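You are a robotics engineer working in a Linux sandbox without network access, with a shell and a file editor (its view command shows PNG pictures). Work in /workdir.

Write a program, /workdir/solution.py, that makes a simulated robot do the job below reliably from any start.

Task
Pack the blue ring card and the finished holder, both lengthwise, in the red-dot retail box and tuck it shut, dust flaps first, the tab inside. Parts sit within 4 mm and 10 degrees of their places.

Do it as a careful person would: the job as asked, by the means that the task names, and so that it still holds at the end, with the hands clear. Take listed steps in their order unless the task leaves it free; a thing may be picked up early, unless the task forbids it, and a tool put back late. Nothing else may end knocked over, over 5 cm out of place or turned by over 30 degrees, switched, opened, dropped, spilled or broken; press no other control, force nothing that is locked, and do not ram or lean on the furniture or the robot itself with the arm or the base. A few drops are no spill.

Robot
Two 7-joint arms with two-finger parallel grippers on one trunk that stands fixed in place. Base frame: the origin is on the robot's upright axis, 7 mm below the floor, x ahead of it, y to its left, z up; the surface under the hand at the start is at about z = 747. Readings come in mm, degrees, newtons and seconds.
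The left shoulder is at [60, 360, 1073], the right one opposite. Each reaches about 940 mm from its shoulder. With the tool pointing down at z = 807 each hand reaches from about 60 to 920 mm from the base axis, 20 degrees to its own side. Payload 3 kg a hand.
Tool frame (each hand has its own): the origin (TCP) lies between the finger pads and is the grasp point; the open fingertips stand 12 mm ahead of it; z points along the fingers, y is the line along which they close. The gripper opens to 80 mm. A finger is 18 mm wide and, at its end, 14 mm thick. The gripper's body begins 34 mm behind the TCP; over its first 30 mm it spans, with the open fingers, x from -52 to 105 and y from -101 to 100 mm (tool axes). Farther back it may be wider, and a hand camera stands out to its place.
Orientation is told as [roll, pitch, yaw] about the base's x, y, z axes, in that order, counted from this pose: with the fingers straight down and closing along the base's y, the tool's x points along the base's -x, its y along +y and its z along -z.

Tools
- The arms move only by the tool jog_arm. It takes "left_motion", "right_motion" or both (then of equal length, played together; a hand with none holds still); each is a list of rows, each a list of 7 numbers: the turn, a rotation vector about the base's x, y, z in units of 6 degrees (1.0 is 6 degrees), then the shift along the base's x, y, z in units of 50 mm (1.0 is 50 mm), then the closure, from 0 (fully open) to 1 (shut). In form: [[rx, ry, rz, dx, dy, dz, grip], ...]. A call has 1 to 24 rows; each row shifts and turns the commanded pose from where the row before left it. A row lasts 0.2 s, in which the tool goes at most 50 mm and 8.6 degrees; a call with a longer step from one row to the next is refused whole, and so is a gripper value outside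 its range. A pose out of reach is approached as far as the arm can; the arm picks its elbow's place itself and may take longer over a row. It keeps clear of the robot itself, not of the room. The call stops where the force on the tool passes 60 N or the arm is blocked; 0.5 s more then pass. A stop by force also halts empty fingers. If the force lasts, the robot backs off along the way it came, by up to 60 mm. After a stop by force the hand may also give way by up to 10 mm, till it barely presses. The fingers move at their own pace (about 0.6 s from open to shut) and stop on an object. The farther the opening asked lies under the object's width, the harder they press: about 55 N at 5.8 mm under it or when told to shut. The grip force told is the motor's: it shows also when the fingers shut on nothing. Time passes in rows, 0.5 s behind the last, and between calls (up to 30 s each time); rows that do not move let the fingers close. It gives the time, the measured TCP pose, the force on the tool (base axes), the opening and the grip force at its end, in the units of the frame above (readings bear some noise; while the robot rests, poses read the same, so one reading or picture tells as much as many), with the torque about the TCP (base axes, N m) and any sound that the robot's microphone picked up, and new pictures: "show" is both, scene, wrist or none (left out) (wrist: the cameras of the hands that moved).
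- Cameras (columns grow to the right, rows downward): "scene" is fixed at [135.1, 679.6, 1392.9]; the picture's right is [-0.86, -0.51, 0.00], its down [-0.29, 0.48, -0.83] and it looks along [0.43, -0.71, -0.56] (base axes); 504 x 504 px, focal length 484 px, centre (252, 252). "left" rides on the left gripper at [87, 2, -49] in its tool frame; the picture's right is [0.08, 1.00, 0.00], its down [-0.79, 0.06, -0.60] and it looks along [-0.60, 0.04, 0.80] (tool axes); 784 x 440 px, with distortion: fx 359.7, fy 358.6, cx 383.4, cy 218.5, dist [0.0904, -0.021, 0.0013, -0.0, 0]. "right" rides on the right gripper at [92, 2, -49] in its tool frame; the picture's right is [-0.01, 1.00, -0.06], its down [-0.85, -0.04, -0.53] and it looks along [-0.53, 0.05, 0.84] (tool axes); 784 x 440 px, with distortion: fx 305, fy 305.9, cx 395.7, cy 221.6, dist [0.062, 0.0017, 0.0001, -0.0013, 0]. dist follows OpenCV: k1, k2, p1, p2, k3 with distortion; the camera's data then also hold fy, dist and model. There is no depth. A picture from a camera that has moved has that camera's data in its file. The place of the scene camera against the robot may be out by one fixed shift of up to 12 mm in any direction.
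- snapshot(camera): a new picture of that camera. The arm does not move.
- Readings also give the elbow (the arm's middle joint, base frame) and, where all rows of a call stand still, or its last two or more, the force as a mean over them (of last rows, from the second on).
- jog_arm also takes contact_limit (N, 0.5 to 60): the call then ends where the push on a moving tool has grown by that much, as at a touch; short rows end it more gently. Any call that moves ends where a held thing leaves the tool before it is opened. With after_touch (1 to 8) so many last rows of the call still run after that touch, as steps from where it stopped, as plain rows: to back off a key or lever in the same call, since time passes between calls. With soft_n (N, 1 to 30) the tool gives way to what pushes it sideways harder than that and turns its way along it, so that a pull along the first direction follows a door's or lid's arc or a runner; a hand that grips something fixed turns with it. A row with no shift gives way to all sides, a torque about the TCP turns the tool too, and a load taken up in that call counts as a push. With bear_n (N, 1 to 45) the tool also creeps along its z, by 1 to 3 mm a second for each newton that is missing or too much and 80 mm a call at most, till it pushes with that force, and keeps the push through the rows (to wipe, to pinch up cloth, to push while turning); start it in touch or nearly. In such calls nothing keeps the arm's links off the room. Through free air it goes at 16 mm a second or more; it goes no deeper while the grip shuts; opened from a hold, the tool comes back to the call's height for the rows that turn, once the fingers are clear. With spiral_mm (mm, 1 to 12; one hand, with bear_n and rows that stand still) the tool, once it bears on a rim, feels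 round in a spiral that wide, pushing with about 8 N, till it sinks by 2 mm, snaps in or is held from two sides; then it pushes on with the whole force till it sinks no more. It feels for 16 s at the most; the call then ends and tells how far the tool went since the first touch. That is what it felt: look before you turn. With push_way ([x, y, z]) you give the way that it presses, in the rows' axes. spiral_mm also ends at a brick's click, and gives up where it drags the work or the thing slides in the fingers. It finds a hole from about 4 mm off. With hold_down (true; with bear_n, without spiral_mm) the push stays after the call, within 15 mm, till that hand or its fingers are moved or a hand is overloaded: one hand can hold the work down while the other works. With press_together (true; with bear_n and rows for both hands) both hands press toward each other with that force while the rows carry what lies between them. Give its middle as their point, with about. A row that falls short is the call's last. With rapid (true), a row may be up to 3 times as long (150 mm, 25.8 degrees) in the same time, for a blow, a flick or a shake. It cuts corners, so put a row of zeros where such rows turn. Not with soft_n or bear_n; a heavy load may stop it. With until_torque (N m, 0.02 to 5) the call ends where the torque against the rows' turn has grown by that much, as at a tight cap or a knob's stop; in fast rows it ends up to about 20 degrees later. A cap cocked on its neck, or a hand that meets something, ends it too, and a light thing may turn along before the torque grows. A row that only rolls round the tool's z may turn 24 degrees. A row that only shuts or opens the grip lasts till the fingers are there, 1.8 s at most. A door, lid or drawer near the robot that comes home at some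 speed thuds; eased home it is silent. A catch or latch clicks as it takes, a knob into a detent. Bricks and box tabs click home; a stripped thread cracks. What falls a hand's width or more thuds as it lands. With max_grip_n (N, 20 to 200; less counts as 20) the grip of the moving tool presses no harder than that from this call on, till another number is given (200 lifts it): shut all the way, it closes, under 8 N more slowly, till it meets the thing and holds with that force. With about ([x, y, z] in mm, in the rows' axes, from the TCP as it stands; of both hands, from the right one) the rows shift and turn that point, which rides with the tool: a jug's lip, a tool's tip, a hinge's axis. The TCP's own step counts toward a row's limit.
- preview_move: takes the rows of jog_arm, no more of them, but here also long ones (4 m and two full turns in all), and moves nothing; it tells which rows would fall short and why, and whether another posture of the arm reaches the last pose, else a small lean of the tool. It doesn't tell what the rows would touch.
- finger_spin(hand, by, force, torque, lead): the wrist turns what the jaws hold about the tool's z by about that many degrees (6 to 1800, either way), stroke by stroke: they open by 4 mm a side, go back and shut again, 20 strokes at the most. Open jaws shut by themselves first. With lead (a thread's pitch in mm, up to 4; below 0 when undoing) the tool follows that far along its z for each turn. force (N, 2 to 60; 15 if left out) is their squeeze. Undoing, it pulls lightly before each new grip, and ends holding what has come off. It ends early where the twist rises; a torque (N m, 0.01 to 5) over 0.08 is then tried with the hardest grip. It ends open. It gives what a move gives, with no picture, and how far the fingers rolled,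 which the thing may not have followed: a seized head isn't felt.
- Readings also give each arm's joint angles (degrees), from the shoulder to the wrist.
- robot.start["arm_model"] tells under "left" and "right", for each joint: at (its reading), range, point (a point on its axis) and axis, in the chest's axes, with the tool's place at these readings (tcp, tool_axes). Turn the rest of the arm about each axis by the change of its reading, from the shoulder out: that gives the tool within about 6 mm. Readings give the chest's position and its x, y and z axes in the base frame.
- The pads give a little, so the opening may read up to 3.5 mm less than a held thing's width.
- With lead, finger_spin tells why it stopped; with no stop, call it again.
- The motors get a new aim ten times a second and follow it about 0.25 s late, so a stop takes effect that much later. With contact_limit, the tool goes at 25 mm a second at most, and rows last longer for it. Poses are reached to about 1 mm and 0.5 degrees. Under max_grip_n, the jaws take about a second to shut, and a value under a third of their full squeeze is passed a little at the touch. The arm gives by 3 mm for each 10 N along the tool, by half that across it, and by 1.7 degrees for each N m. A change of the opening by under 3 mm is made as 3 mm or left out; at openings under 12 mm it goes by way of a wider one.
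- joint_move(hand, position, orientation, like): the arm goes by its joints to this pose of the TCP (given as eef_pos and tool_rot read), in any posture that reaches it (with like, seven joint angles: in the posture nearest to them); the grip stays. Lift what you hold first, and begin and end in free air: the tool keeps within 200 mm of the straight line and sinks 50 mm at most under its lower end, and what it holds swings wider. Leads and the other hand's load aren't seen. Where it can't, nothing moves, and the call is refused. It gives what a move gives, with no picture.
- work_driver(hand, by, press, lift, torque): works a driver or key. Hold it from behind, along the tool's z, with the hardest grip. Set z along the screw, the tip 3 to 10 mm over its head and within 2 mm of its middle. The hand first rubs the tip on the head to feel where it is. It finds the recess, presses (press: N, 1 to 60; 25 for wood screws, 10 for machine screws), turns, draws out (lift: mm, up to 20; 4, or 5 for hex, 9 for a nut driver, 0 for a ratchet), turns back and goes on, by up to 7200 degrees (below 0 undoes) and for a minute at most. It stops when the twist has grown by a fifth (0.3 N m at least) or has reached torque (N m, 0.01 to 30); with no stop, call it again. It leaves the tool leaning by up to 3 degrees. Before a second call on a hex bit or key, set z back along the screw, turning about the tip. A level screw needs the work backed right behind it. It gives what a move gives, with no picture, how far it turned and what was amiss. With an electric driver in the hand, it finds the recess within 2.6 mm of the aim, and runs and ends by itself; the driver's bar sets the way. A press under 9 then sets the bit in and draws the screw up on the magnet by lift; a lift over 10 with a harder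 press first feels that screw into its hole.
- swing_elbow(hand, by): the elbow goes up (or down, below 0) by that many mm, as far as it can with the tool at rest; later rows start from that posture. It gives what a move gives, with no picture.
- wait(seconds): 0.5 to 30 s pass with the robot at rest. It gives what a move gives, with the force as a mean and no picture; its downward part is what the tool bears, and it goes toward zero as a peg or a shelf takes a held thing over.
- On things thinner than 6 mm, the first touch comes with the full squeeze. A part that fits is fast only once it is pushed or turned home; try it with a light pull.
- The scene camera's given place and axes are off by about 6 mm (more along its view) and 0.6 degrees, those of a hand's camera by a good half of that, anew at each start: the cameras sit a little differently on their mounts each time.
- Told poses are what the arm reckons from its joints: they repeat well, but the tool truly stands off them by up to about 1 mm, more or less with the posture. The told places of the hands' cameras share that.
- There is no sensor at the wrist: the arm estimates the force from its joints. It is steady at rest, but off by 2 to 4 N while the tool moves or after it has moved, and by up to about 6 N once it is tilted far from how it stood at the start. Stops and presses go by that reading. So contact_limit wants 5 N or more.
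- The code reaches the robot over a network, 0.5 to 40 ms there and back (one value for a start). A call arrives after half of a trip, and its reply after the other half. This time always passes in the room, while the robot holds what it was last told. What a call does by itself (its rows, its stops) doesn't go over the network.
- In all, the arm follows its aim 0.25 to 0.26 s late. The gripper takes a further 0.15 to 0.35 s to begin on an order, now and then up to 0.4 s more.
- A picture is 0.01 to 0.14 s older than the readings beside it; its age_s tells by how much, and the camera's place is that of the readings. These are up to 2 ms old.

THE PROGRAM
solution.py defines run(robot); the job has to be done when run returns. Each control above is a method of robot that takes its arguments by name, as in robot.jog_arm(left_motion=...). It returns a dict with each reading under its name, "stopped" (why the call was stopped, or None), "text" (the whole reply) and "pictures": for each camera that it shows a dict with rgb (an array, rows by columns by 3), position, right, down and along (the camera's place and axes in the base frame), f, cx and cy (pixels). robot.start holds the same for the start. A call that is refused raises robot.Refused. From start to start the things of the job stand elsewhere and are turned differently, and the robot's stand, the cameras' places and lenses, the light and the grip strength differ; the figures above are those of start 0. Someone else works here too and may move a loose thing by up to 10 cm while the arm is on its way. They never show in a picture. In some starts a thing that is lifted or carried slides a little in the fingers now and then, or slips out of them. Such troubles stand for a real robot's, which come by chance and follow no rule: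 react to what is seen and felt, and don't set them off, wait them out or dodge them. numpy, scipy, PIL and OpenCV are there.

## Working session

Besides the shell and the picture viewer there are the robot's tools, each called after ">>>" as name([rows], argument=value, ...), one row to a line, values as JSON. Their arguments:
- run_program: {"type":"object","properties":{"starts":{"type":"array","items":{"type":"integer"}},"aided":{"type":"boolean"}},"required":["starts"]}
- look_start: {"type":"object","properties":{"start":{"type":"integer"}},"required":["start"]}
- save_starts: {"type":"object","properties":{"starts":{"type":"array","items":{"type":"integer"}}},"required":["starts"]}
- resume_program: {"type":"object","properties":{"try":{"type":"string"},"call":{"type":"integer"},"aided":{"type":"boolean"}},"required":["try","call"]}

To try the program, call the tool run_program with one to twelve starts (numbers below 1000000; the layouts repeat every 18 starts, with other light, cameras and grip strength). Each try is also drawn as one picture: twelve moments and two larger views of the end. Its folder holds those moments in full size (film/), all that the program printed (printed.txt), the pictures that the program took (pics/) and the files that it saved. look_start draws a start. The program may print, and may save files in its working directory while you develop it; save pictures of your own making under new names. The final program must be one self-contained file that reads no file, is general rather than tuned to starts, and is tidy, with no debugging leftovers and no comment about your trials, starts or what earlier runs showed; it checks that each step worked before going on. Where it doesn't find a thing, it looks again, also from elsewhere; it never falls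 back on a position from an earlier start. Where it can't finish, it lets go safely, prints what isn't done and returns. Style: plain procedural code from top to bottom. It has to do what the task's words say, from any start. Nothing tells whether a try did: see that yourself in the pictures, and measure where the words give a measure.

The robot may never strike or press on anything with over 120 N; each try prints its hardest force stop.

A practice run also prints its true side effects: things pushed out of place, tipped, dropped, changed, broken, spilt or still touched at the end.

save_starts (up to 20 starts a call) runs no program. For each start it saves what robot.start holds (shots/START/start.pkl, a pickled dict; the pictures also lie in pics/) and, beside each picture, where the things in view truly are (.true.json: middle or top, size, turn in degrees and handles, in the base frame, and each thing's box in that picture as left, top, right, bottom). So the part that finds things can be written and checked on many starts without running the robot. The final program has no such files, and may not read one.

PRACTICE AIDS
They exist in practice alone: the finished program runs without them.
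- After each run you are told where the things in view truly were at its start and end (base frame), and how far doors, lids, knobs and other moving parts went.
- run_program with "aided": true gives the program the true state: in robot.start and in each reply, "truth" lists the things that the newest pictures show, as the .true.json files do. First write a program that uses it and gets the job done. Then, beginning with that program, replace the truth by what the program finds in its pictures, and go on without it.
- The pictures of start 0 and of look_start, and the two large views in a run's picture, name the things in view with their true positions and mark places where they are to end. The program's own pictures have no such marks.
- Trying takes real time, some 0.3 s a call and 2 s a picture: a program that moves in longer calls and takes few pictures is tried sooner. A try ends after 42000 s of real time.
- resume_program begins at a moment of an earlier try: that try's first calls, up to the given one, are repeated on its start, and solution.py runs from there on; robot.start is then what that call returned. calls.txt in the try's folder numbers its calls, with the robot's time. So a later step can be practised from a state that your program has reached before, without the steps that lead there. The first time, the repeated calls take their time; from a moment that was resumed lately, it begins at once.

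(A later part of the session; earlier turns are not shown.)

```bash
cd /workdir && cat src/a_head.py src/b_models.py src/c_fit.py
```

```text
"""Pack the ring card and the holder into the red-dot retail box and tuck it shut.

Box frame: origin in the middle of the rim, x towards the lid's hinge, y along
the box to the left, z up.  Sizes are nominal millimetres; every frame carries
the scale that the cameras measured.
"""
from collections import namedtuple
from contextlib import suppress
from itertools import combinations
from types import SimpleNamespace

import cv2
import numpy as np
from scipy.spatial.transform import Rotation

Frame = namedtuple("Frame", "origin axes scale")
View = namedtuple("View", "origin axes lens dist rgb levels")
Part = namedtuple("Part", "name hand colour top rise model face grips hang place lean release")

X, Y, Z = np.eye(3)
HERE = Frame(np.zeros(3), np.eye(3), 1.0)
BENCH = Frame(np.array([530.0, 0.0, 880.0]), np.eye(3), 1.0)  # where the search begins
SIDE = {"left": 1, "right": -1}
OTHER = {"left": "right", "right": "left"}
TOOL_DOWN = np.diag([-1.0, 1.0, -1.0])
BRIGHT, DARK, ANY = np.ones(3) / 3, -np.ones(3) / 3, np.zeros(3)
RED, GREEN, BLUE = np.array([[1.0, -1.0, 0.0], [-1.0, 0.7, 0.0], [-1.0, -0.4, 1.0]])
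DOT_PLACE = np.array([-12.5, -67.3, -13.5])
HINGE = (11.8, 0, 0.5)
CARD_TOP = -22.5  # the packed card's top edge against the rim
TIP = 12.0  # how far the fingertips stand ahead of the TCP
TUCK_GAP = 56
BOX_GIVE = 5.0  # how far the rim, the pad and the arms give while the tab is bent


class Trouble(Exception):
    """A step could not be done."""


class OutOfReach(Trouble):
    """An arm stopped short of a pose."""


# ---------------------------------------------------------------- geometry

def turn(axis, degrees):
    return Rotation.from_rotvec(np.multiply(axis, degrees), degrees=True).as_matrix()


def at(frame, x, y, z):
    """The base point that lies at these true millimetres in a frame."""
    return frame.origin + frame.axes @ [x, y, z]


def within(frame, point):
    return (point - frame.origin) @ frame.axes


def subframe(frame, x, y, z, axes=np.eye(3)):
    """A frame at these nominal millimetres in another one."""
    origin = frame.origin + frame.scale * frame.axes @ [x, y, z]
    return Frame(origin, frame.axes @ axes, frame.scale)


def relative(frame, inner):
    """Express inner (a frame or a view) in a frame's axes."""
    return inner._replace(origin=within(frame, inner.origin), axes=frame.axes.T @ inner.axes)


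def carried(frame, inner):
    """The opposite of relative."""
    return inner._replace(origin=at(frame, *inner.origin), axes=frame.axes @ inner.axes)


def tool_pose(frame, x, y, z, yaw, pitch=0):
    return carried(frame, Frame(np.array([x, y, z]), turn(Z, yaw) @ turn(Y, pitch) @ TOOL_DOWN, 1.0))


def heading(frame):
    return np.degrees(np.arctan2(frame.axes[1, 0], frame.axes[0, 0]))


# ------------------------------------------------------------- edge models
# A model is a list of short edges [start, end, normal, colour].  Each bounds a
# face with that outward normal, which lies to its left as seen from outside
# and stands out from its surroundings by that colour.

def edges(points, normal, colour):
    model = []
        stops = np.linspace(a, b, 2 + int(np.linalg.norm(np.subtract(b, a)) / 20))
        model += [[p, q, normal, colour] for p, q in zip(stops, stops[1:])]
    return model


def strip(a, b, normal, width, colour):
    """The two long sides of a narrow face that runs from a to b."""
    side = np.cross(normal, np.subtract(b, a))
    side = side * width / 2 / np.linalg.norm(side)
    return edges([a - side, b - side], normal, colour) + edges([b + side, a + side], normal, colour)


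def arc(x, y, z, radius, first, last, count):
    angles = np.radians(np.linspace(first, last, count + 1))
    return [np.array([x, y + radius * np.cos(a), z + radius * np.sin(a)]) for a in angles]


def mirrored(model, axis):
    flip = 1 - 2 * axis
    return [[b * flip, a * flip, normal * flip, colour] for a, b, normal, colour in model]


def top_face(x, y, z, colour):
    """A level rectangle of these half sizes."""
    return edges([(x, -y, z), (x, y, z), (-x, y, z), (-x, -y, z), (x, -y, z)], Z, colour)


def uprights(x, y, top, bottom, colour):
    """The four upright edges of a block of these half sizes."""
    corner = (edges([(-x, y, top), (-x, y, bottom)], -X, colour)
              + edges([(-x, y, bottom), (-x, y, top)], Y, colour))
    side = corner + mirrored(corner, Y)
    return side + mirrored(side, X)


PALLET = top_face(156, 305.5, 0, GREEN)
FRONT_RIM = strip((-11.7, -80, 0), (-11.7, 80, 0), Z, 1.3, BRIGHT)
RED_DOT = edges(arc(*DOT_PLACE, 6.5, 360, 0, 8), -X, RED)
BOX = FRONT_RIM + RED_DOT + uprights(12.5, 82.5, -3, -80, ANY)

CARD = top_face(2.5, 78, 0, BLUE) + uprights(2.5, 78, -3, -75, BLUE)
CARD_FACE = edges([(-2.5, 78, -20), (-2.5, 78, -100), (-2.5, -78, -100), (-2.5, -78, -20)], -X, BLUE)

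DISC_TOP = arc(0, -45, 0, 27.5, 45, 135, 4)
HOLDER_TOP = (strip((0.5, -19, 10.5), (0.5, 20, 10.5), Z, 4.7, BRIGHT)
              + strip((0.5, 29, 21.5), (0.5, 67, 21.5), Z, 4.7, BRIGHT)
              + [edge for a, b in zip(DISC_TOP, DISC_TOP[1:])
                 for edge in strip(a, b, np.cross(b - a, X) / np.linalg.norm(b - a), 5.7, BRIGHT)])
HOLDER_FACE = (edges(arc(-2.85, -45, 0, 25, 360, 0, 14), -X, DARK)
               + edges(arc(-2.85, -45, 0, 16, 0, 360, 10), -X, DARK)
               + edges([(-2.85, 70, 16.5), (-2.85, 70, -16.5), (-2.85, 32.5, -16.5),
                        (-2.85, 32.5, 16.5), (-2.85, 70, 16.5)], -X, DARK))

# Lid, tab and flap stand along z of a frame on their hinge.
TAB_TIP = edges([(-0.6, 66, 34.3), (-0.6, -50, 34.3)], Z, BRIGHT)
TAB_INSIDE = edges([(-0.6, -66, 34.3), (-0.6, 66, 34.3)], -X, BRIGHT)
LID = strip((0.4, -78, 11.2), (0.4, 78, 11.2), X, 22.8, BRIGHT)
FLAP = edges([(0.4, 10.5, 3), (0.4, 3, 18), (0.4, -6, 18), (0.4, -7, 3)], X, BRIGHT)

# top: height of the standing part's top edge against the rim; rise: that edge over its frame;
# grips: where it may be taken; hang: how far it hangs under the hand; place: its x in the box;
# lean: how it is let go, so that it lands without sliding along the box;
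# release: the lowest height at which the fingers stay off the lid.
RING_CARD = Part("ring card", "right", BLUE, top=-25, rise=0, model=CARD, face=CARD_FACE,
                 grips=((0, -2), (-30, -2), (30, -2)), hang=100, place=6.8, lean=0, release=31)
HOLDER = Part("holder", "left", BRIGHT, top=-79, rise=19, model=HOLDER_TOP + HOLDER_FACE, face=HOLDER_FACE,
              grips=((-39, 26), (42, 20)), hang=60, place=-0.7, lean=-4.5, release=25)


# ------------------------------------------------------------------ vision

def project(view, points):
    local = (points - view.origin) @ view.axes
    depth = np.maximum(local[..., 2], 1.0)
    x, y = np.clip(local[..., 0] / depth, -2, 2), np.clip(local[..., 1] / depth, -2, 2)
    k1, k2, p1, p2, k3 = view.dist
    r2 = np.minimum(x * x + y * y, 2.5)
    gain = 1 + r2 * (k1 + r2 * (k2 + r2 * k3))
    u = x * gain + 2 * p1 * x * y + p2 * (r2 + 2 * x * x)
    v = y * gain + 2 * p2 * x * y + p1 * (r2 + 2 * y * y)
    return np.stack([u, v], -1) * np.diag(view.lens)[:2] + view.lens[:2, 2]


def sight_line(view, pixel):
    ray = view.axes @ [*cv2.undistortPoints(np.array(pixel, float), view.lens, view.dist).ravel(), 1]
    return ray / np.linalg.norm(ray)


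def sample(image, pixels):
    """Image values at a 2-D array of pixels; NaN outside the picture."""
    return cv2.remap(image, pixels.astype(np.float32), None, cv2.INTER_LINEAR,
                     borderMode=cv2.BORDER_CONSTANT, borderValue=(np.nan,) * 3)


def make_view(picture):
    rgb = picture["rgb"].astype(np.float32)
    rgb /= rgb.mean()
    lens = np.array([[picture["f"], 0, picture["cx"]],
                     [0, picture.get("fy", picture["f"]), picture["cy"]], [0, 0, 1.0]])
    return View(np.array(picture["position"], float),
                np.column_stack([picture[key] for key in ("right", "down", "along")]),
                lens, np.array(picture.get("dist", np.zeros(5)), float), rgb,
                {blur: cv2.GaussianBlur(rgb, (0, 0), 0.8 * blur) for blur in (1, 2, 4)})


def blank_fingers(view, tool, gap):
    for side in (1, -1):
        corners = [at(tool, x, side * (gap / 2 + y), z) for x in (-11, 11)
                   for y, z in ((-2, 14), (17, 14), (-2, -9), (30, -30))]
        hull = cv2.convexHull(project(view, np.array(corners)).astype(np.int32))
        for image in view.levels.values():
            cv2.fillConvexPoly(image, hull, (np.nan,) * 3)


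def contrasts(view, model, origins, matrices, blur):
    """The contrast across each edge in each pose; NaN where it can't be seen."""
    start, end, normal, colour = np.transpose(model, (1, 0, 2))
    placed = np.stack([start, end])[:, None] @ matrices.transpose(0, 2, 1) + origins[:, None]
    sight = view.origin - placed[0]
    facing = ((normal @ matrices.transpose(0, 2, 1)) * sight).sum(-1) / np.linalg.norm(sight, axis=-1)
    a, b = project(view, placed)
    across = (b - a)[..., ::-1] * [1, -1]
    across *= blur / (np.linalg.norm(across, axis=-1, keepdims=True) + 1e-6)
    image = view.levels[blur]
    spots = [a + share * (b - a) for share in (0.1, 0.3, 0.5, 0.7, 0.9)]
    step = np.mean([sample(image, p + across) - sample(image, p - across) for p in spots], 0)
    contrast = np.where(colour.any(1), (step * colour).sum(-1), 0.5 * np.abs(step).mean(-1))
    return np.where(np.median(facing, 0) > 0.08, contrast, np.nan)


def support_of(views, model, frame):
    """1 where all the visible edges of a model are sharp, 0 where none is."""
    found = np.hstack([contrasts(view, np.array(model, float), frame.origin[None],
                                 frame.scale * frame.axes[None], 1) for view in views])
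    return np.nansum(np.tanh(found / 0.08)) / max(np.isfinite(found).sum(), len(model) / 4)


def fit(views, model, guess, shift=(0, 0, 0), tilt=(0, 0, 0), grow=0.0, blurs=(4, 2, 1), seeds=600):
    """Fit a model within these ranges (mm and degrees, in its own axes) of a guess.

    A cloud of poses is drawn again and again round its best members.
    Gives the best frame and its support.
    """
    model, ranges = np.array(model, float), np.array([*shift, *tilt, grow], float)
    rng = np.random.default_rng(0)

    def poses(cloud):
        change = np.clip(cloud, -1, 1) * ranges
        axes = guess.axes @ Rotation.from_rotvec(change[:, 3:6], degrees=True).as_matrix()
        return guess.origin + change[:, :3] @ guess.axes.T, axes, guess.scale * (1 + change[:, 6])

    def evidence(cloud, blur):
        origins, axes, scales = poses(cloud)
        return np.hstack([contrasts(v, model, origins, axes * scales[:, None, None], blur) for v in views])

    cloud = rng.uniform(-1, 1, (seeds, 7))
    for blur in blurs:
        for _ in range(16 if blur == blurs[-1] else 6):
            votes = np.arcsinh(evidence(cloud, blur) / 0.05)
            usual = np.nansum(votes, 0) / np.maximum(np.isfinite(votes).sum(0), 1)
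            scores = np.where(np.isfinite(votes), votes, usual).sum(1)
            best = cloud[np.argsort(-scores)[:30]]
            a, b, c = best[rng.integers(0, 30, (3, 120))]
            cloud = np.vstack([best, np.clip(a + 0.7 * (b - c), -1, 1)])
    frame = Frame(*(values[0] for values in poses(best[:1])))
    return frame, support_of(views, model, frame)


def red_rays(view):
    """Sight lines to the small red spots of a picture."""
    red, green, blue = np.moveaxis(view.levels[1], 2, 0)
    mask = (red > 1.5 * green) & (red > 1.25 * blue) & (red > 0.35)
    _, _, stats, centres = cv2.connectedComponentsWithStats(mask.astype(np.uint8))
    return [(view.origin, sight_line(view, centre))
            for area, centre in zip(stats[1:, cv2.CC_STAT_AREA], centres[1:]) if 5 < area < 1500]


def red_points(views):
    """Places where sight lines to red spots from two pictures meet."""
    points = []
    for (a, u), (b, v) in combinations([ray for view in views for ray in red_rays(view)], 2):
        reach = np.linalg.lstsq(np.column_stack([u, -v]), b - a, rcond=None)[0]
        p, q = a + reach[0] * u, b + reach[1] * v
        if 100 < reach.min() and reach.max() < 800 and np.linalg.norm(p - q) < 6:
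            points.append((p + q) / 2)
    places = []
    while points and len(places) < 5:
        near = np.linalg.norm(np.array(points) - np.array(points)[:, None], axis=2) < 15
        group = near[near.sum(1).argmax()]
        places.append(np.median(np.array(points)[group], 0))
        points = list(np.array(points)[~group])
    return places


def likely_lines(views, box, height, colour):
    """Frames on the best straight streaks of a colour at about one height round the box."""
    x, y = np.mgrid[-320:200:2.0, -440:440:2.0]
    level = np.stack([x, y, np.full_like(x, height)], -1)
    maps = np.array([[sample(view.levels[1], project(view, box.origin + box.scale * sheet @ box.axes.T))
                      for view in views] for sheet in (level - 6 * Z, level, level + 6 * Z)]) @ colour
    shared = np.nan_to_num(np.fmin.reduce(maps, 1)).max(0)
    shared = cv2.morphologyEx(shared, cv2.MORPH_TOPHAT, np.ones((21, 21)))
    shared[np.isfinite(maps[1]).sum(0) < 2] = 0
    corners = np.mgrid[-15:42:2j, -87:87:2j, height:30:2j].reshape(3, -1).T
    for view in views:
        eye = within(box, view.origin) / box.scale
        shadow = eye + (corners - eye) * (height - eye[2]) / (corners - eye)[:, 2:]
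        cv2.fillConvexPoly(shared, cv2.convexHull(((shadow - level[0, 0])[:, 1::-1] / 2).astype(np.int32)), 0)
    u, v = np.mgrid[-70:71:2.0, -70:71:2.0]
    headings, answers = np.arange(-90, 90, 4), []
    for angle in np.radians(headings):
        across = (u * np.cos(angle) + v * np.sin(angle)) / 5
        ridge = (1 - across ** 2) * np.exp(-across ** 2 / 2) * (np.hypot(u, v) < 70)
        answers.append(cv2.filter2D(shared, -1, ridge))
    strength, lines = np.max(answers, 0), []
    for _ in range(4):
        cell = np.unravel_index(strength.argmax(), x.shape)
        angle = headings[np.argmax([answer[cell] for answer in answers])]
        lines.append(subframe(box, *level[cell], turn(Z, angle)))
        strength[np.hypot(x - x[cell], y - y[cell]) < 50] = 0
    return lines
```

```bash
cd /workdir && cat src/d_move.py src/e_find.py
```

```text
# ------------------------------------------------------------------ motion

def tool(reply, hand):
    turned = Rotation.from_euler("xyz", reply[hand + "_tool_rot"], degrees=True).as_matrix()
    return Frame(np.array(reply[hand + "_eef_pos"], float), turned @ TOOL_DOWN, 1.0)


def move(rig, hand, *poses, step=40, gap=None, rest=0, **options):
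    """Go through poses by at most step mm a row, then stand still for rest rows."""
    if gap is not None:
        rig.gap[hand] = gap
    rows = []
    for pose in poses:
        spin = Rotation.from_matrix(pose.axes @ rig.aim[hand].axes.T).as_rotvec(degrees=True)
        shift = pose.origin - rig.aim[hand].origin
        count = 1 + int(max(np.linalg.norm(shift) / step, np.linalg.norm(spin) / 8))
        rows += [[*(spin / 6 / count), *(shift / 50 / count)]] * count
        rig.aim[hand] = pose
    rows = [[float(v) for v in (*row, 1 - rig.gap[hand] / 80)] for row in rows + [[0] * 6] * rest]
    for first in range(0, len(rows), 24):
        rig.reply = rig.robot.jog_arm(**{hand + "_motion": rows[first:first + 24]}, **options)
        if rig.reply["stopped"]:
            rig.aim[hand] = tool(rig.reply, hand)
            raise Trouble(rig.reply["stopped"])
        if "out of reach" in rig.reply["text"]:
            rig.aim[hand] = tool(rig.reply, hand)
            raise OutOfReach(f"the {hand} hand can't reach its place")


def settle(rig, hand, pose, **options):
    """Go to a pose and take out what the arm is off by."""
    move(rig, hand, pose, rest=1, **options)
    rig.aim[hand] = tool(rig.reply, hand)
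    move(rig, hand, pose, rest=1)


def raised(pose, height):
    return pose._replace(origin=pose.origin + height * Z)


def travel(rig, hand, pose, height, **options):
    """Go to a pose by way of a base height, turning the wrist the way that it can."""
    start, middle = rig.aim[hand], 180 - 50 * SIDE[hand]
    a, b = ((heading(p) - middle + 180) % 360 for p in (start, pose))
    up, over = (raised(p, max(height - p.origin[2], 0)) for p in (start, pose))
    upright = min(turn(Z, (b - a) / 2) @ start.axes, turn(Z, (a - b) / 2) @ pose.axes,
                  key=lambda axes: axes[2, 2])
    move(rig, hand, up, Frame((up.origin + over.origin) / 2, upright, 1.0), over, pose, **options)


def park(rig, hand, box):
    travel(rig, hand, tool_pose(box, -70, 340 * SIDE[hand], 170, -50 * SIDE[hand]), box.origin[2] + 80)


def holding(rig, hand):
    return 1.5 < rig.reply[hand + "_finger_gap"] < 8 and rig.gap[hand] == 0


def photograph(rig, hand, poses, gap=56):
    """Take a picture as near to each pose as the arm gets.  Gives (picture, tool pose, finger gap)."""
    shots = []
    for pose in poses:
        with suppress(OutOfReach):
            travel(rig, hand, pose, pose.origin[2])
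        move(rig, hand, gap=gap, rest=1 if gap == rig.gap[hand] else 6)
        picture = rig.robot.snapshot(camera=hand)["pictures"][hand]
        shots.append((picture, tool(rig.reply, hand), rig.reply[hand + "_finger_gap"]))
    return shots


def look(rig, hand, poses, gap=56):
    """Views from the camera's true place, without the hand's own fingers."""
    views = []
    for picture, pose, opening in photograph(rig, hand, poses, gap):
        views.append(carried(pose, carried(rig.mount[hand], relative(pose, make_view(picture)))))
        blank_fingers(views[-1], pose, opening)
    return views


def survey_poses(hand, middle):
    return [tool_pose(middle, x, y * SIDE[hand], 225, 0, 10)
            for x, y in ((-170, 110), (-90, 190), (-170, 280))]


def look_across(rig, hand, box, places, height=75):
    """Look along the box from over these x."""
    return look(rig, hand, [tool_pose(box, x, 12 * SIDE[hand], height, -90 * SIDE[hand]) for x in places])


# ---------------------------------------------------------- finding things

def landmarks(shots):
    """Sight lines in the tool frame to spots that several pictures share; zero where one is unseen."""
    sift = cv2.SIFT_create(1500, contrastThreshold=0.015, enable_precise_upscale=True)
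    features = [sift.detectAndCompute(picture["rgb"], None) for picture, _, _ in shots]
    rays = np.zeros((len(shots), len(features[0][0]), 3))
    for seen, (spots, looks), (picture, pose, _) in zip(rays, features, shots):
        if min(len(seen), len(spots)) < 2:
            continue
        view = relative(pose, make_view(picture))
        for best, second in cv2.BFMatcher().knnMatch(features[0][1], looks, k=2):
            if best.distance < 0.75 * second.distance:
                seen[best.queryIdx] = sight_line(view, spots[best.trainIdx].pt)
    on_fingers = np.linalg.norm(rays[1:] - rays[0], axis=2) < 0.01
    rays[1:][on_fingers] = 0
    return rays[:, rays.any(2).sum(0) > 3]


def solve_mount(shots):
    """The correction to a camera's told place that makes its sight lines meet; None if they don't."""
    rays = landmarks(shots)
    tools = np.array([pose.axes for _, pose, _ in shots])
    eyes = np.array([picture["position"] for picture, _, _ in shots])

    def misses(change, weights):
        origins = (eyes + tools @ change[:3])[:, None]
        lines = rays @ (tools @ turn(change[3:], 1)).transpose(0, 2, 1)
        far, near = np.cross(lines, lines[0]), np.cross(lines, origins[0] - origins)
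        nearness = -(weights * far * near).sum((0, 2)) / ((weights * near ** 2).sum((0, 2)) + 1e-9)
        return far + near * np.clip(nearness, 1 / 1000, 1 / 100)[:, None]

    change, seen = np.zeros(6), rays.any(2, keepdims=True)
    weights = 1.0 * seen
    for tolerance in np.geomspace(0.12, 0.003, 20):
        weights = seen / (1 + (misses(change, weights) ** 2).sum(2, keepdims=True) / tolerance ** 2) ** 2
        errors = np.array([(misses(change + nudge, weights) * np.sqrt(weights)).ravel()
                           for nudge in 0.01 * np.eye(7, 6)])
        change -= 0.01 * np.linalg.lstsq((errors[:6] - errors[6]).T, errors[6], rcond=None)[0]
    if ((weights > 0.25).sum((1, 2)) < 8).sum() > 2 or np.linalg.norm(change) > 25:
        return None
    eye, axes = within(shots[0][1], eyes[0]), turn(change[3:], 1)
    return Frame(eye + change[:3] - axes @ eye, axes, 1.0)


def calibrate(rig, hand):
    """Find how the camera truly sits on the hand, by shifting it and turning it about itself."""
    picture = rig.robot.start["pictures"][hand]
    camera = relative(tool(rig.robot.start, hand), make_view(picture))
    camera = Frame(camera.origin, camera.axes, 1.0)
    steps = [((0, 0, 0), X, 0), ((80, 0, 0), Y, -10), ((-80, 0, 0), Y, 10), ((0, -60, 0), X, 0),
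             ((0, 0, -70), X, 0)]
    steps += [((0, 0, 0), axis, way * angle) for axis, angle in ((Y, 33), (Z, 45), (X, 20)) for way in (1, -1)]
    for x, y in ((-45, 30), (10, -10), (-70, 90)):
        eye = carried(tool_pose(BENCH, x, y * SIDE[hand], 160, 0, -4), camera)
        poses = [carried(subframe(eye, *shift, turn(axis, angle)), relative(camera, HERE))
                 for shift, axis, angle in steps]
        rig.mount[hand] = solve_mount(photograph(rig, hand, poses, gap=80))
        if rig.mount[hand] is not None:
            return
    raise Trouble(f"the {hand} camera could not be calibrated")


def find_box(rig):
    """Search the bench with both hands for a red-dotted box on the green pallet, which gives the scale."""
    for x, y in ((0, 0), (-80, 60), (90, -60), (0, 170), (0, -170)):
        middle = subframe(BENCH, x, y, 0)
        for hand in SIDE:
            park(rig, hand, middle)
        views = [view for hand in SIDE for view in look(rig, hand, survey_poses(hand, middle))]
        for dot in red_points(views):
            box, _ = fit(views, BOX, Frame(dot - 0.97 * DOT_PLACE, np.eye(3), 0.97),
                         shift=(25, 12, 6), tilt=(0, 0, 20), grow=0.1, seeds=3000)
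            pallet, support = fit(views, PALLET, subframe(box, -40, 0, -125),
                                  shift=(8, 8, 10), tilt=(0, 0, 3), grow=0.06, seeds=1500)
            if support > 0.55:
                return box._replace(scale=pallet.scale)
    raise Trouble("the red-dot box was not found")


def measure_box(rig, hand, box):
    """The box as this hand sees it from close by, and the views."""
    for _ in range(3):
        views = look_across(rig, hand, box, (-90, 0, 45))
        found, support = fit(views, BOX, box, shift=(8, 8, 8), tilt=(0, 0, 2.5), seeds=2500)
        if support > 0.45:
            return found, views
        box = find_box(rig)
    raise Trouble("the box could not be measured")


def fit_standing(views, part, guess, reach):
    """Fit a part that stands on its edge, either way round."""
    return max((fit(views, part.model, subframe(guess, 0, 0, 0, turn(Z, way)),
                    shift=(reach, 2 * reach, 4), tilt=(3.5, 0, reach), seeds=2500) for way in (0, 180)),
               key=lambda result: result[1])


def find_part(rig, part, box):
    """Search for a standing part and measure it from close by."""
    side = SIDE[part.hand]
    for x, y in ((30, 0), (0, 90), (150, 40), (50, -110)):
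        views = look(rig, part.hand, survey_poses(part.hand, subframe(box, x, y * side, -70)))
        guesses = [fit_standing(views, part, subframe(line, 0, 0, -part.rise), 12)
                   for line in likely_lines(views, box, part.top, part.colour)]
        guess, support = max(guesses, key=lambda result: result[1])
        if support < 0.35:
            continue
        level = Frame(guess.origin, turn(Z, (heading(guess) + 90 - 30 * side) % 180 - 90 + 30 * side), 1.0)
        height = box.origin[2] + 65 - guess.origin[2]
        views = look(rig, part.hand, [tool_pose(level, x, 10 * side, height, -90 * side) for x in (-70, 0, 70)])
        found, support = fit_standing(views, part, guess, 6)
        if support > 0.5:
            return found
    raise Trouble(f"the {part.name} was not found standing")


def card_in_box(view, box):
    """Where the card's top edge lies across the box; None if it isn't inside."""
    found, support = fit([view], strip((0, -50, 0), (0, 50, 0), Z, 5, BLUE), subframe(box, 0, 0, CARD_TOP),
                         shift=(9.5, 0, 0), tilt=(0, 0, 3), blurs=(2, 1))
    return within(box, found.origin)[0] if support > 0.4 else None


def holder_in_box(view, box):
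    """Whether the holder's top edge shows in the box, with the gleam on its disc."""
    found, support = fit([view], HOLDER_TOP, subframe(box, 0, 0, -97, turn(X, -3.3)),
                         shift=(9, 5, 0), tilt=(0, 0, 3), blurs=(2, 1))
    rim = found.origin + found.scale * np.array([arc(0, -45, 0, 27.5, 25, 120, 30)]) @ found.axes.T
    shine = sample(view.levels[1], project(view, rim))[0] @ BRIGHT
    return support > 0.4 and shine.max() > 1.3 * max(shine[0], shine[-1])


def is_packed(rig, part, box, view):
    """Whether the part shows in the box, in this view or from a little to either side."""
    def shows(view):
        return card_in_box(view, box) is not None if part is RING_CARD else holder_in_box(view, box)

    return shows(view) or any(map(shows, look_across(rig, part.hand, box, (-8, 8))))


def tilt_about_hinge(views, model, hinge, first, last, play):
    """The angle of a leaf from shut, searched between first and last."""
    guess = subframe(hinge, 0, 0, 0, turn(Y, (first + last) / 2 - 90))
    leaf, support = fit(views, model, guess, shift=play, tilt=(0, (last - first) / 2, 0),
                        blurs=(1,), seeds=3000)
    x, _, z = leaf.axes[:, 2] @ hinge.axes
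    return leaf, np.degrees(np.arctan2(z, -x)), support


def find_tab(rig, box):
    """The tab's tip in the box frame; None unless the lid stands more or less upright."""
    views = look_across(rig, "left", box, (-70, 0, 45))
    leaf, _, _ = tilt_about_hinge(views, TAB_TIP, subframe(box, *HINGE), 40, 120, (0, 0, 2.5))
    if min(support_of([view], TAB_TIP, leaf) for view in views) < 0.55:
        return None
    return within(box, subframe(leaf, 0, 0, 33.7).origin)


def lid_angle(rig, box):
    """How far a lid with its tab inside stands open; None if the tab is out."""
    views = look_across(rig, "left", box, (-70, 35))
    _, angle, support = tilt_about_hinge(views, LID, subframe(box, *HINGE), -5, 40, (2.5, 0, 2.5))
    return angle if support > 0.8 and angle < 33 else None
```

```bash
cd /workdir && cat src/f_job.py
```

```text
# --------------------------------------------------------- filling the box

def bend_lid_back(rig, box):
    """Crease the lid backwards, so that it leaves room for the fingers."""
    for deeper in range(4):
        box, views = measure_box(rig, "right", box)
        _, angle, support = tilt_about_hinge(views, TAB_INSIDE, subframe(box, *HINGE), 110, 170, (0, 0, 2.5))
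        if support > 0.75 and angle > 118:
            return box, views
        path = [tool_pose(box, x, 0, z, 90) for x, z in
                ((-6, 60), (-6, 26), (8, 24), (24, 21), (32, 17), (32, 13 - deeper), (20, 25), (0, 45))]
        move(rig, "right", raised(path[0], 15), path[0], gap=1, rest=4)
        move(rig, "right", *path[1:6], step=6, rest=4)
        move(rig, "right", *path[6:], step=6)
    raise Trouble("the lid does not stay open")


def clearance(pose, box):
    """The distance between the hand's body or camera and the open box."""
    grid = np.mgrid[-13:38:10, -83:84:8.3, -60:31:10].reshape(3, -1).T
    points = within(pose, box.origin + grid @ box.axes.T)
    blocks = (((-33, -103, -140), (33, 103, -32)), ((-55, -35, -140), (115, 35, -28)))
    return min(np.linalg.norm(points - np.clip(points, *block), axis=1).min() for block in blocks)


def choose_grip(part, found, box):
    """The first grip that suits the wrist and keeps the hand off the box."""
    side, grips = SIDE[part.hand], []
    for y, z in part.grips:
        spot = Frame(subframe(found, 0, y, z).origin, turn(Z, heading(found)), 1.0)
        grips += [tool_pose(spot, 0, 0, 0, yaw) for yaw in (-90 * side, 90 * side)
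                  if abs((heading(found) + yaw + 50 * side + 180) % 360 - 180) < 145]
    return max(grips, key=lambda grip: min(clearance(grip, box), 8))


def pick(rig, part, box):
    """Take a part by its top edge.  Gives the grip, and the part in the tool frame."""
    hand = part.hand
    for _ in range(4):
        found = find_part(rig, part, box)
        if part is RING_CARD and abs(heading(found)) > 90:
            found = subframe(found, 0, 0, 0, turn(Z, 180))
        grip = choose_grip(part, found, box)
        travel(rig, hand, raised(grip, 35), box.origin[2] + 65)
        views = look(rig, hand, [raised(grip, 35)], gap=30)
        again, support = fit(views, part.model, found, shift=(5, 0, 0), tilt=(0, 0, 3))
        if support < 0.45:
            continue
        grip = carried(again, relative(found, grip))
        settle(rig, hand, grip, step=10, contact_limit=10)
        move(rig, hand, gap=0, rest=1, max_grip_n=45)
        if holding(rig, hand):
            return grip, relative(grip, again)
        move(rig, hand, gap=30, rest=4)
    raise Trouble(f"the {part.name} could not be gripped")


def measure_held(rig, part, held, box):
    """See with the other hand how the part hangs over the box, in the tool frame."""
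    side = -SIDE[part.hand]
    for bearing, z, pitch in ((33, 88, -26), (48, 88, -26), (28, 115, -18)):
        post = tool_pose(subframe(box, 0, 0, 0, turn(Z, -bearing * side)), -188, 0, z, 0, pitch)
        view, = look(rig, OTHER[part.hand], [post], gap=80)
        seen, box_support = fit([view], BOX, box, shift=(0, 6, 6))
        hand = tool(rig.reply, part.hand)
        found, support = fit([carried(box, relative(seen, view))], part.face, carried(hand, held),
                             shift=(0, 16, 20), tilt=(18, 0, 0), seeds=3000)
        if support > 0.6 and box_support > 0.4:
            return relative(hand, found)
    raise Trouble(f"the {part.name} was not seen hanging over the box")


def pose_over_box(part, held, box, x, height):
    """The tool pose at this height which hangs the part lengthwise over the box's middle."""
    pose = carried(subframe(box, 0, 0, 0, turn(X, part.lean)), relative(held, HERE))
    return pose._replace(origin=at(box, x, within(box, pose.origin)[1], height))


def stand_card_up(rig, part, held, box, card_x, hover):
    """Drag a card that leans on the front wall upright, with the hanging holder's disc."""
    disc = subframe(carried(pose_over_box(part, held, box, 0, 0), held), 0, -45, 0)
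    touch = (28 + CARD_TOP) * box.scale - within(box, disc.origin)[2]
    start = max(card_x, -6.5 * box.scale)
    end = min(start + 7 - card_x, 7 * box.scale)
    for depth in (1.5, 2.5, 3.5):
        path = [pose_over_box(part, held, box, x, touch + z) for x, z in
                ((0, 30), (0, 6), (start, 4), (start, -depth), (end, -depth), (end, 4), (0, 6))]
        move(rig, part.hand, *path[:2], step=12)
        move(rig, part.hand, *path[2:], step=1.5)
        view, = look(rig, part.hand, [pose_over_box(part, held, box, -5, hover)], gap=0)
        card_x = card_in_box(view, box)
        if card_x is not None and card_x > 2:
            return card_x
    raise Trouble("the ring card does not stand up in the box")


def lower_into_box(rig, part, held, box, card_x):
    hand, x, hover = part.hand, part.place * box.scale, part.hang + 34
    move(rig, hand, raised(rig.aim[hand], 40), step=15)
    travel(rig, hand, pose_over_box(part, held, box, x - 2, hover), box.origin[2] + hover + 15, step=30)
    held = measure_held(rig, part, held, box)
    if card_x is not None:
        if card_x < 2:
            card_x = stand_card_up(rig, part, held, box, card_x, hover)
            held = measure_held(rig, part, held, box)
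        x = np.clip(card_x - 7.5, -2, x)
    move(rig, hand, pose_over_box(part, held, box, x - 2, hover),
         pose_over_box(part, held, box, x - 2, part.release + 15), step=12)
    settle(rig, hand, pose_over_box(part, held, box, x, part.release), step=8)
    if not holding(rig, hand):
        raise Trouble(f"the {part.name} slipped out of the fingers")
    move(rig, hand, gap=12.5, rest=7)
    move(rig, hand, raised(rig.aim[hand], 45), step=15)


def pack(rig, part, box, views):
    """Put a part into the box, which its hand has just measured in these views."""
    for _ in range(3):
        card_x = None if part is RING_CARD else card_in_box(views[1], box)
        grip, held = pick(rig, part, box)
        try:
            lower_into_box(rig, part, held, box, card_x)
        except Trouble as trouble:
            print(f"Trying again: {trouble}.")
            if holding(rig, part.hand):
                travel(rig, part.hand, raised(grip, 30), box.origin[2] + part.hang + 50, step=25)
                move(rig, part.hand, grip, step=5)
            move(rig, part.hand, gap=14, rest=5)
        park(rig, OTHER[part.hand], box)
        box, views = measure_box(rig, part.hand, box)
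        if is_packed(rig, part, box, views[1]):
            return box
    raise Trouble(f"the {part.name} is not in the box")


# -------------------------------------------------------- shutting the box

def fold_flap(rig, box, end):
    """Sweep the dust flap at one end inwards and crease it."""
    hinge = subframe(box, 0, 82 * end, 0, turn(Z, 90 * end))
    for deeper in range(3):
        path = [tool_pose(box, -1.5, end * (82.5 * box.scale + y), z + TIP, 0) for y, z in
                ((23, 45), (23, 8), (-3, 8), (-9, 3), (-19, 2), (-19, -1 - deeper))]
        travel(rig, "left", path[0], path[0].origin[2])
        move(rig, "left", gap=1, rest=1)
        move(rig, "left", path[1], step=20)
        move(rig, "left", *path[2:], step=6, rest=4)
        move(rig, "left", raised(path[-1], 50), step=15)
        views = look(rig, "left", [tool_pose(box, 45, 85 * end, 70, 0)])
        model = mirrored(FLAP, Y) if end > 0 else FLAP
        _, angle, support = tilt_about_hinge(views, model, hinge, 0, 80, (0, 2, 0))
        if support > 0.5 and angle < 65:
            return
    raise Trouble("a dust flap does not stay folded")


def fence_box(rig, box):
    """Put the right fingers round the box's end without squeezing, so that it can't rock."""
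    end = -82.5 * box.scale
    path = [tool_pose(box, -0.4, end + y, z, 90, -60) for y, z in ((-60, 60), (-35, -5), (1, -24))]
    travel(rig, "right", path[0], box.origin[2] + 100, gap=45)
    move(rig, "right", path[1])
    settle(rig, "right", path[2], step=10)
    move(rig, "right", gap=25 * box.scale + 2, rest=4)


def pad_edge(box, x, z):
    """The left tool pose that puts the front finger's inner tip edge here."""
    return tool_pose(box, x + TUCK_GAP / 2, 0, z + TIP, -90)


def stand_lid_up(rig, box, tip):
    """Bring the lid upright with the insides of the fingers.  Gives the tab's new tip."""
    for further in range(5):
        if tip is None or tip[0] > 20:
            path = ((-8, 50), (-8, 18), (7.5 - 1.5 * further - TUCK_GAP, 18), (-33, 18), (-33, 50))
        elif tip[0] < 3:
            path = ((-20, 50), (-20, 18), (13 + 4 * further, 18), (-8, 18), (-8, 50))
        else:
            return tip
        path = [pad_edge(box, x, z) for x, z in path]
        travel(rig, "left", path[0], path[0].origin[2], gap=TUCK_GAP)
        move(rig, "left", *path[1:], step=4)
        tip = find_tab(rig, box)
    raise Trouble("the lid does not stand upright")


def tuck_path(scale):
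    """Where the pad's edge goes to curl the tab under the lid and lead it behind the front wall."""
    path = []
    for lid, tab in np.radians([(85, 85), (78, 102), (68, 113), (55, 116), (43, 117),
                                (32, 117), (25, 114), (19, 109)]):
        x = HINGE[0] - 22.4 * np.cos(lid) - 7 * np.cos(lid - tab)
        z = HINGE[2] + 22.4 * np.sin(lid) + 7 * np.sin(lid - tab)
        path.append((scale * x + BOX_GIVE, scale * z))
    return path


def tuck_tab(rig, box):
    for attempt, lead in enumerate((0, 1.5, -1, 3, 0)):
        x, _, z = stand_lid_up(rig, box, find_tab(rig, box) if attempt else None)
        move(rig, "left", pad_edge(box, x + 5.3, z + 18))
        settle(rig, "left", pad_edge(box, x + 5.3, z + 4), step=8)
        path = [pad_edge(box, x + 5.3, z - 1)] + [pad_edge(box, u + lead, v) for u, v in tuck_path(box.scale)]
        move(rig, "left", *path, step=1.5, rest=2)
        move(rig, "left", pad_edge(box, -15, 3), step=0.8)
        move(rig, "left", pad_edge(box, -22, 12), pad_edge(box, -22, 45), step=6)
        if lid_angle(rig, box) is not None:
            return
    raise Trouble("the tab does not go inside")


def press_lid(rig, box):
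    for depth in (0, 1.5, 3):
        move(rig, "left", pad_edge(box, 2, 45), pad_edge(box, 2, 15), step=20)
        move(rig, "left", pad_edge(box, 2, -depth), step=2, rest=2)
        move(rig, "left", pad_edge(box, 2, 45), step=8)
        angle = lid_angle(rig, box)
        if angle is None:
            break
        if angle < 5:
            return
    raise Trouble("the lid does not stay shut")


def let_go(rig):
    """Open each hand a little and draw it back along its fingers."""
    for hand in SIDE:
        try:
            pose = rig.aim[hand] = tool(rig.reply, hand)
            move(rig, hand, gap=min(rig.reply[hand + "_finger_gap"] + 14, 80), rest=5)
            back = pose._replace(origin=at(pose, 0, 0, -50))
            move(rig, hand, back, raised(back, 60), step=15)
        except (Trouble, rig.robot.Refused) as trouble:
            print(f"The {hand} hand could not draw back: {trouble}")


def run(robot):
    rig = SimpleNamespace(robot=robot, reply=robot.start, mount={})
    rig.aim = {hand: tool(rig.reply, hand) for hand in SIDE}
    rig.gap = {hand: min(robot.start[hand + "_finger_gap"], 80) for hand in SIDE}
    to_do = ["pack the ring card", "pack the holder", "fold the dust flaps", "tuck the box shut"]
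    try:
        for hand in SIDE:
            park(rig, OTHER[hand], BENCH)
            calibrate(rig, hand)
        box = find_box(rig)
        park(rig, "left", box)
        box, views = bend_lid_back(rig, box)
        box = pack(rig, RING_CARD, box, views)
        to_do.pop(0)

        park(rig, "right", box)
        box, views = measure_box(rig, "left", box)
        box = pack(rig, HOLDER, box, views)
        to_do.pop(0)

        for end in (1, -1):
            fold_flap(rig, box, end)
        to_do.pop(0)

        park(rig, "left", box)
        fence_box(rig, measure_box(rig, "right", box)[0])
        box, _ = measure_box(rig, "left", box)
        tuck_tab(rig, box)
        press_lid(rig, box)
        print("The card and the holder are packed, and the box is tucked shut.")
    except (Trouble, robot.Refused) as trouble:
        print(f"Stopped: {trouble}. Not done: {', '.join(to_do)}.")
    let_go(rig)
```

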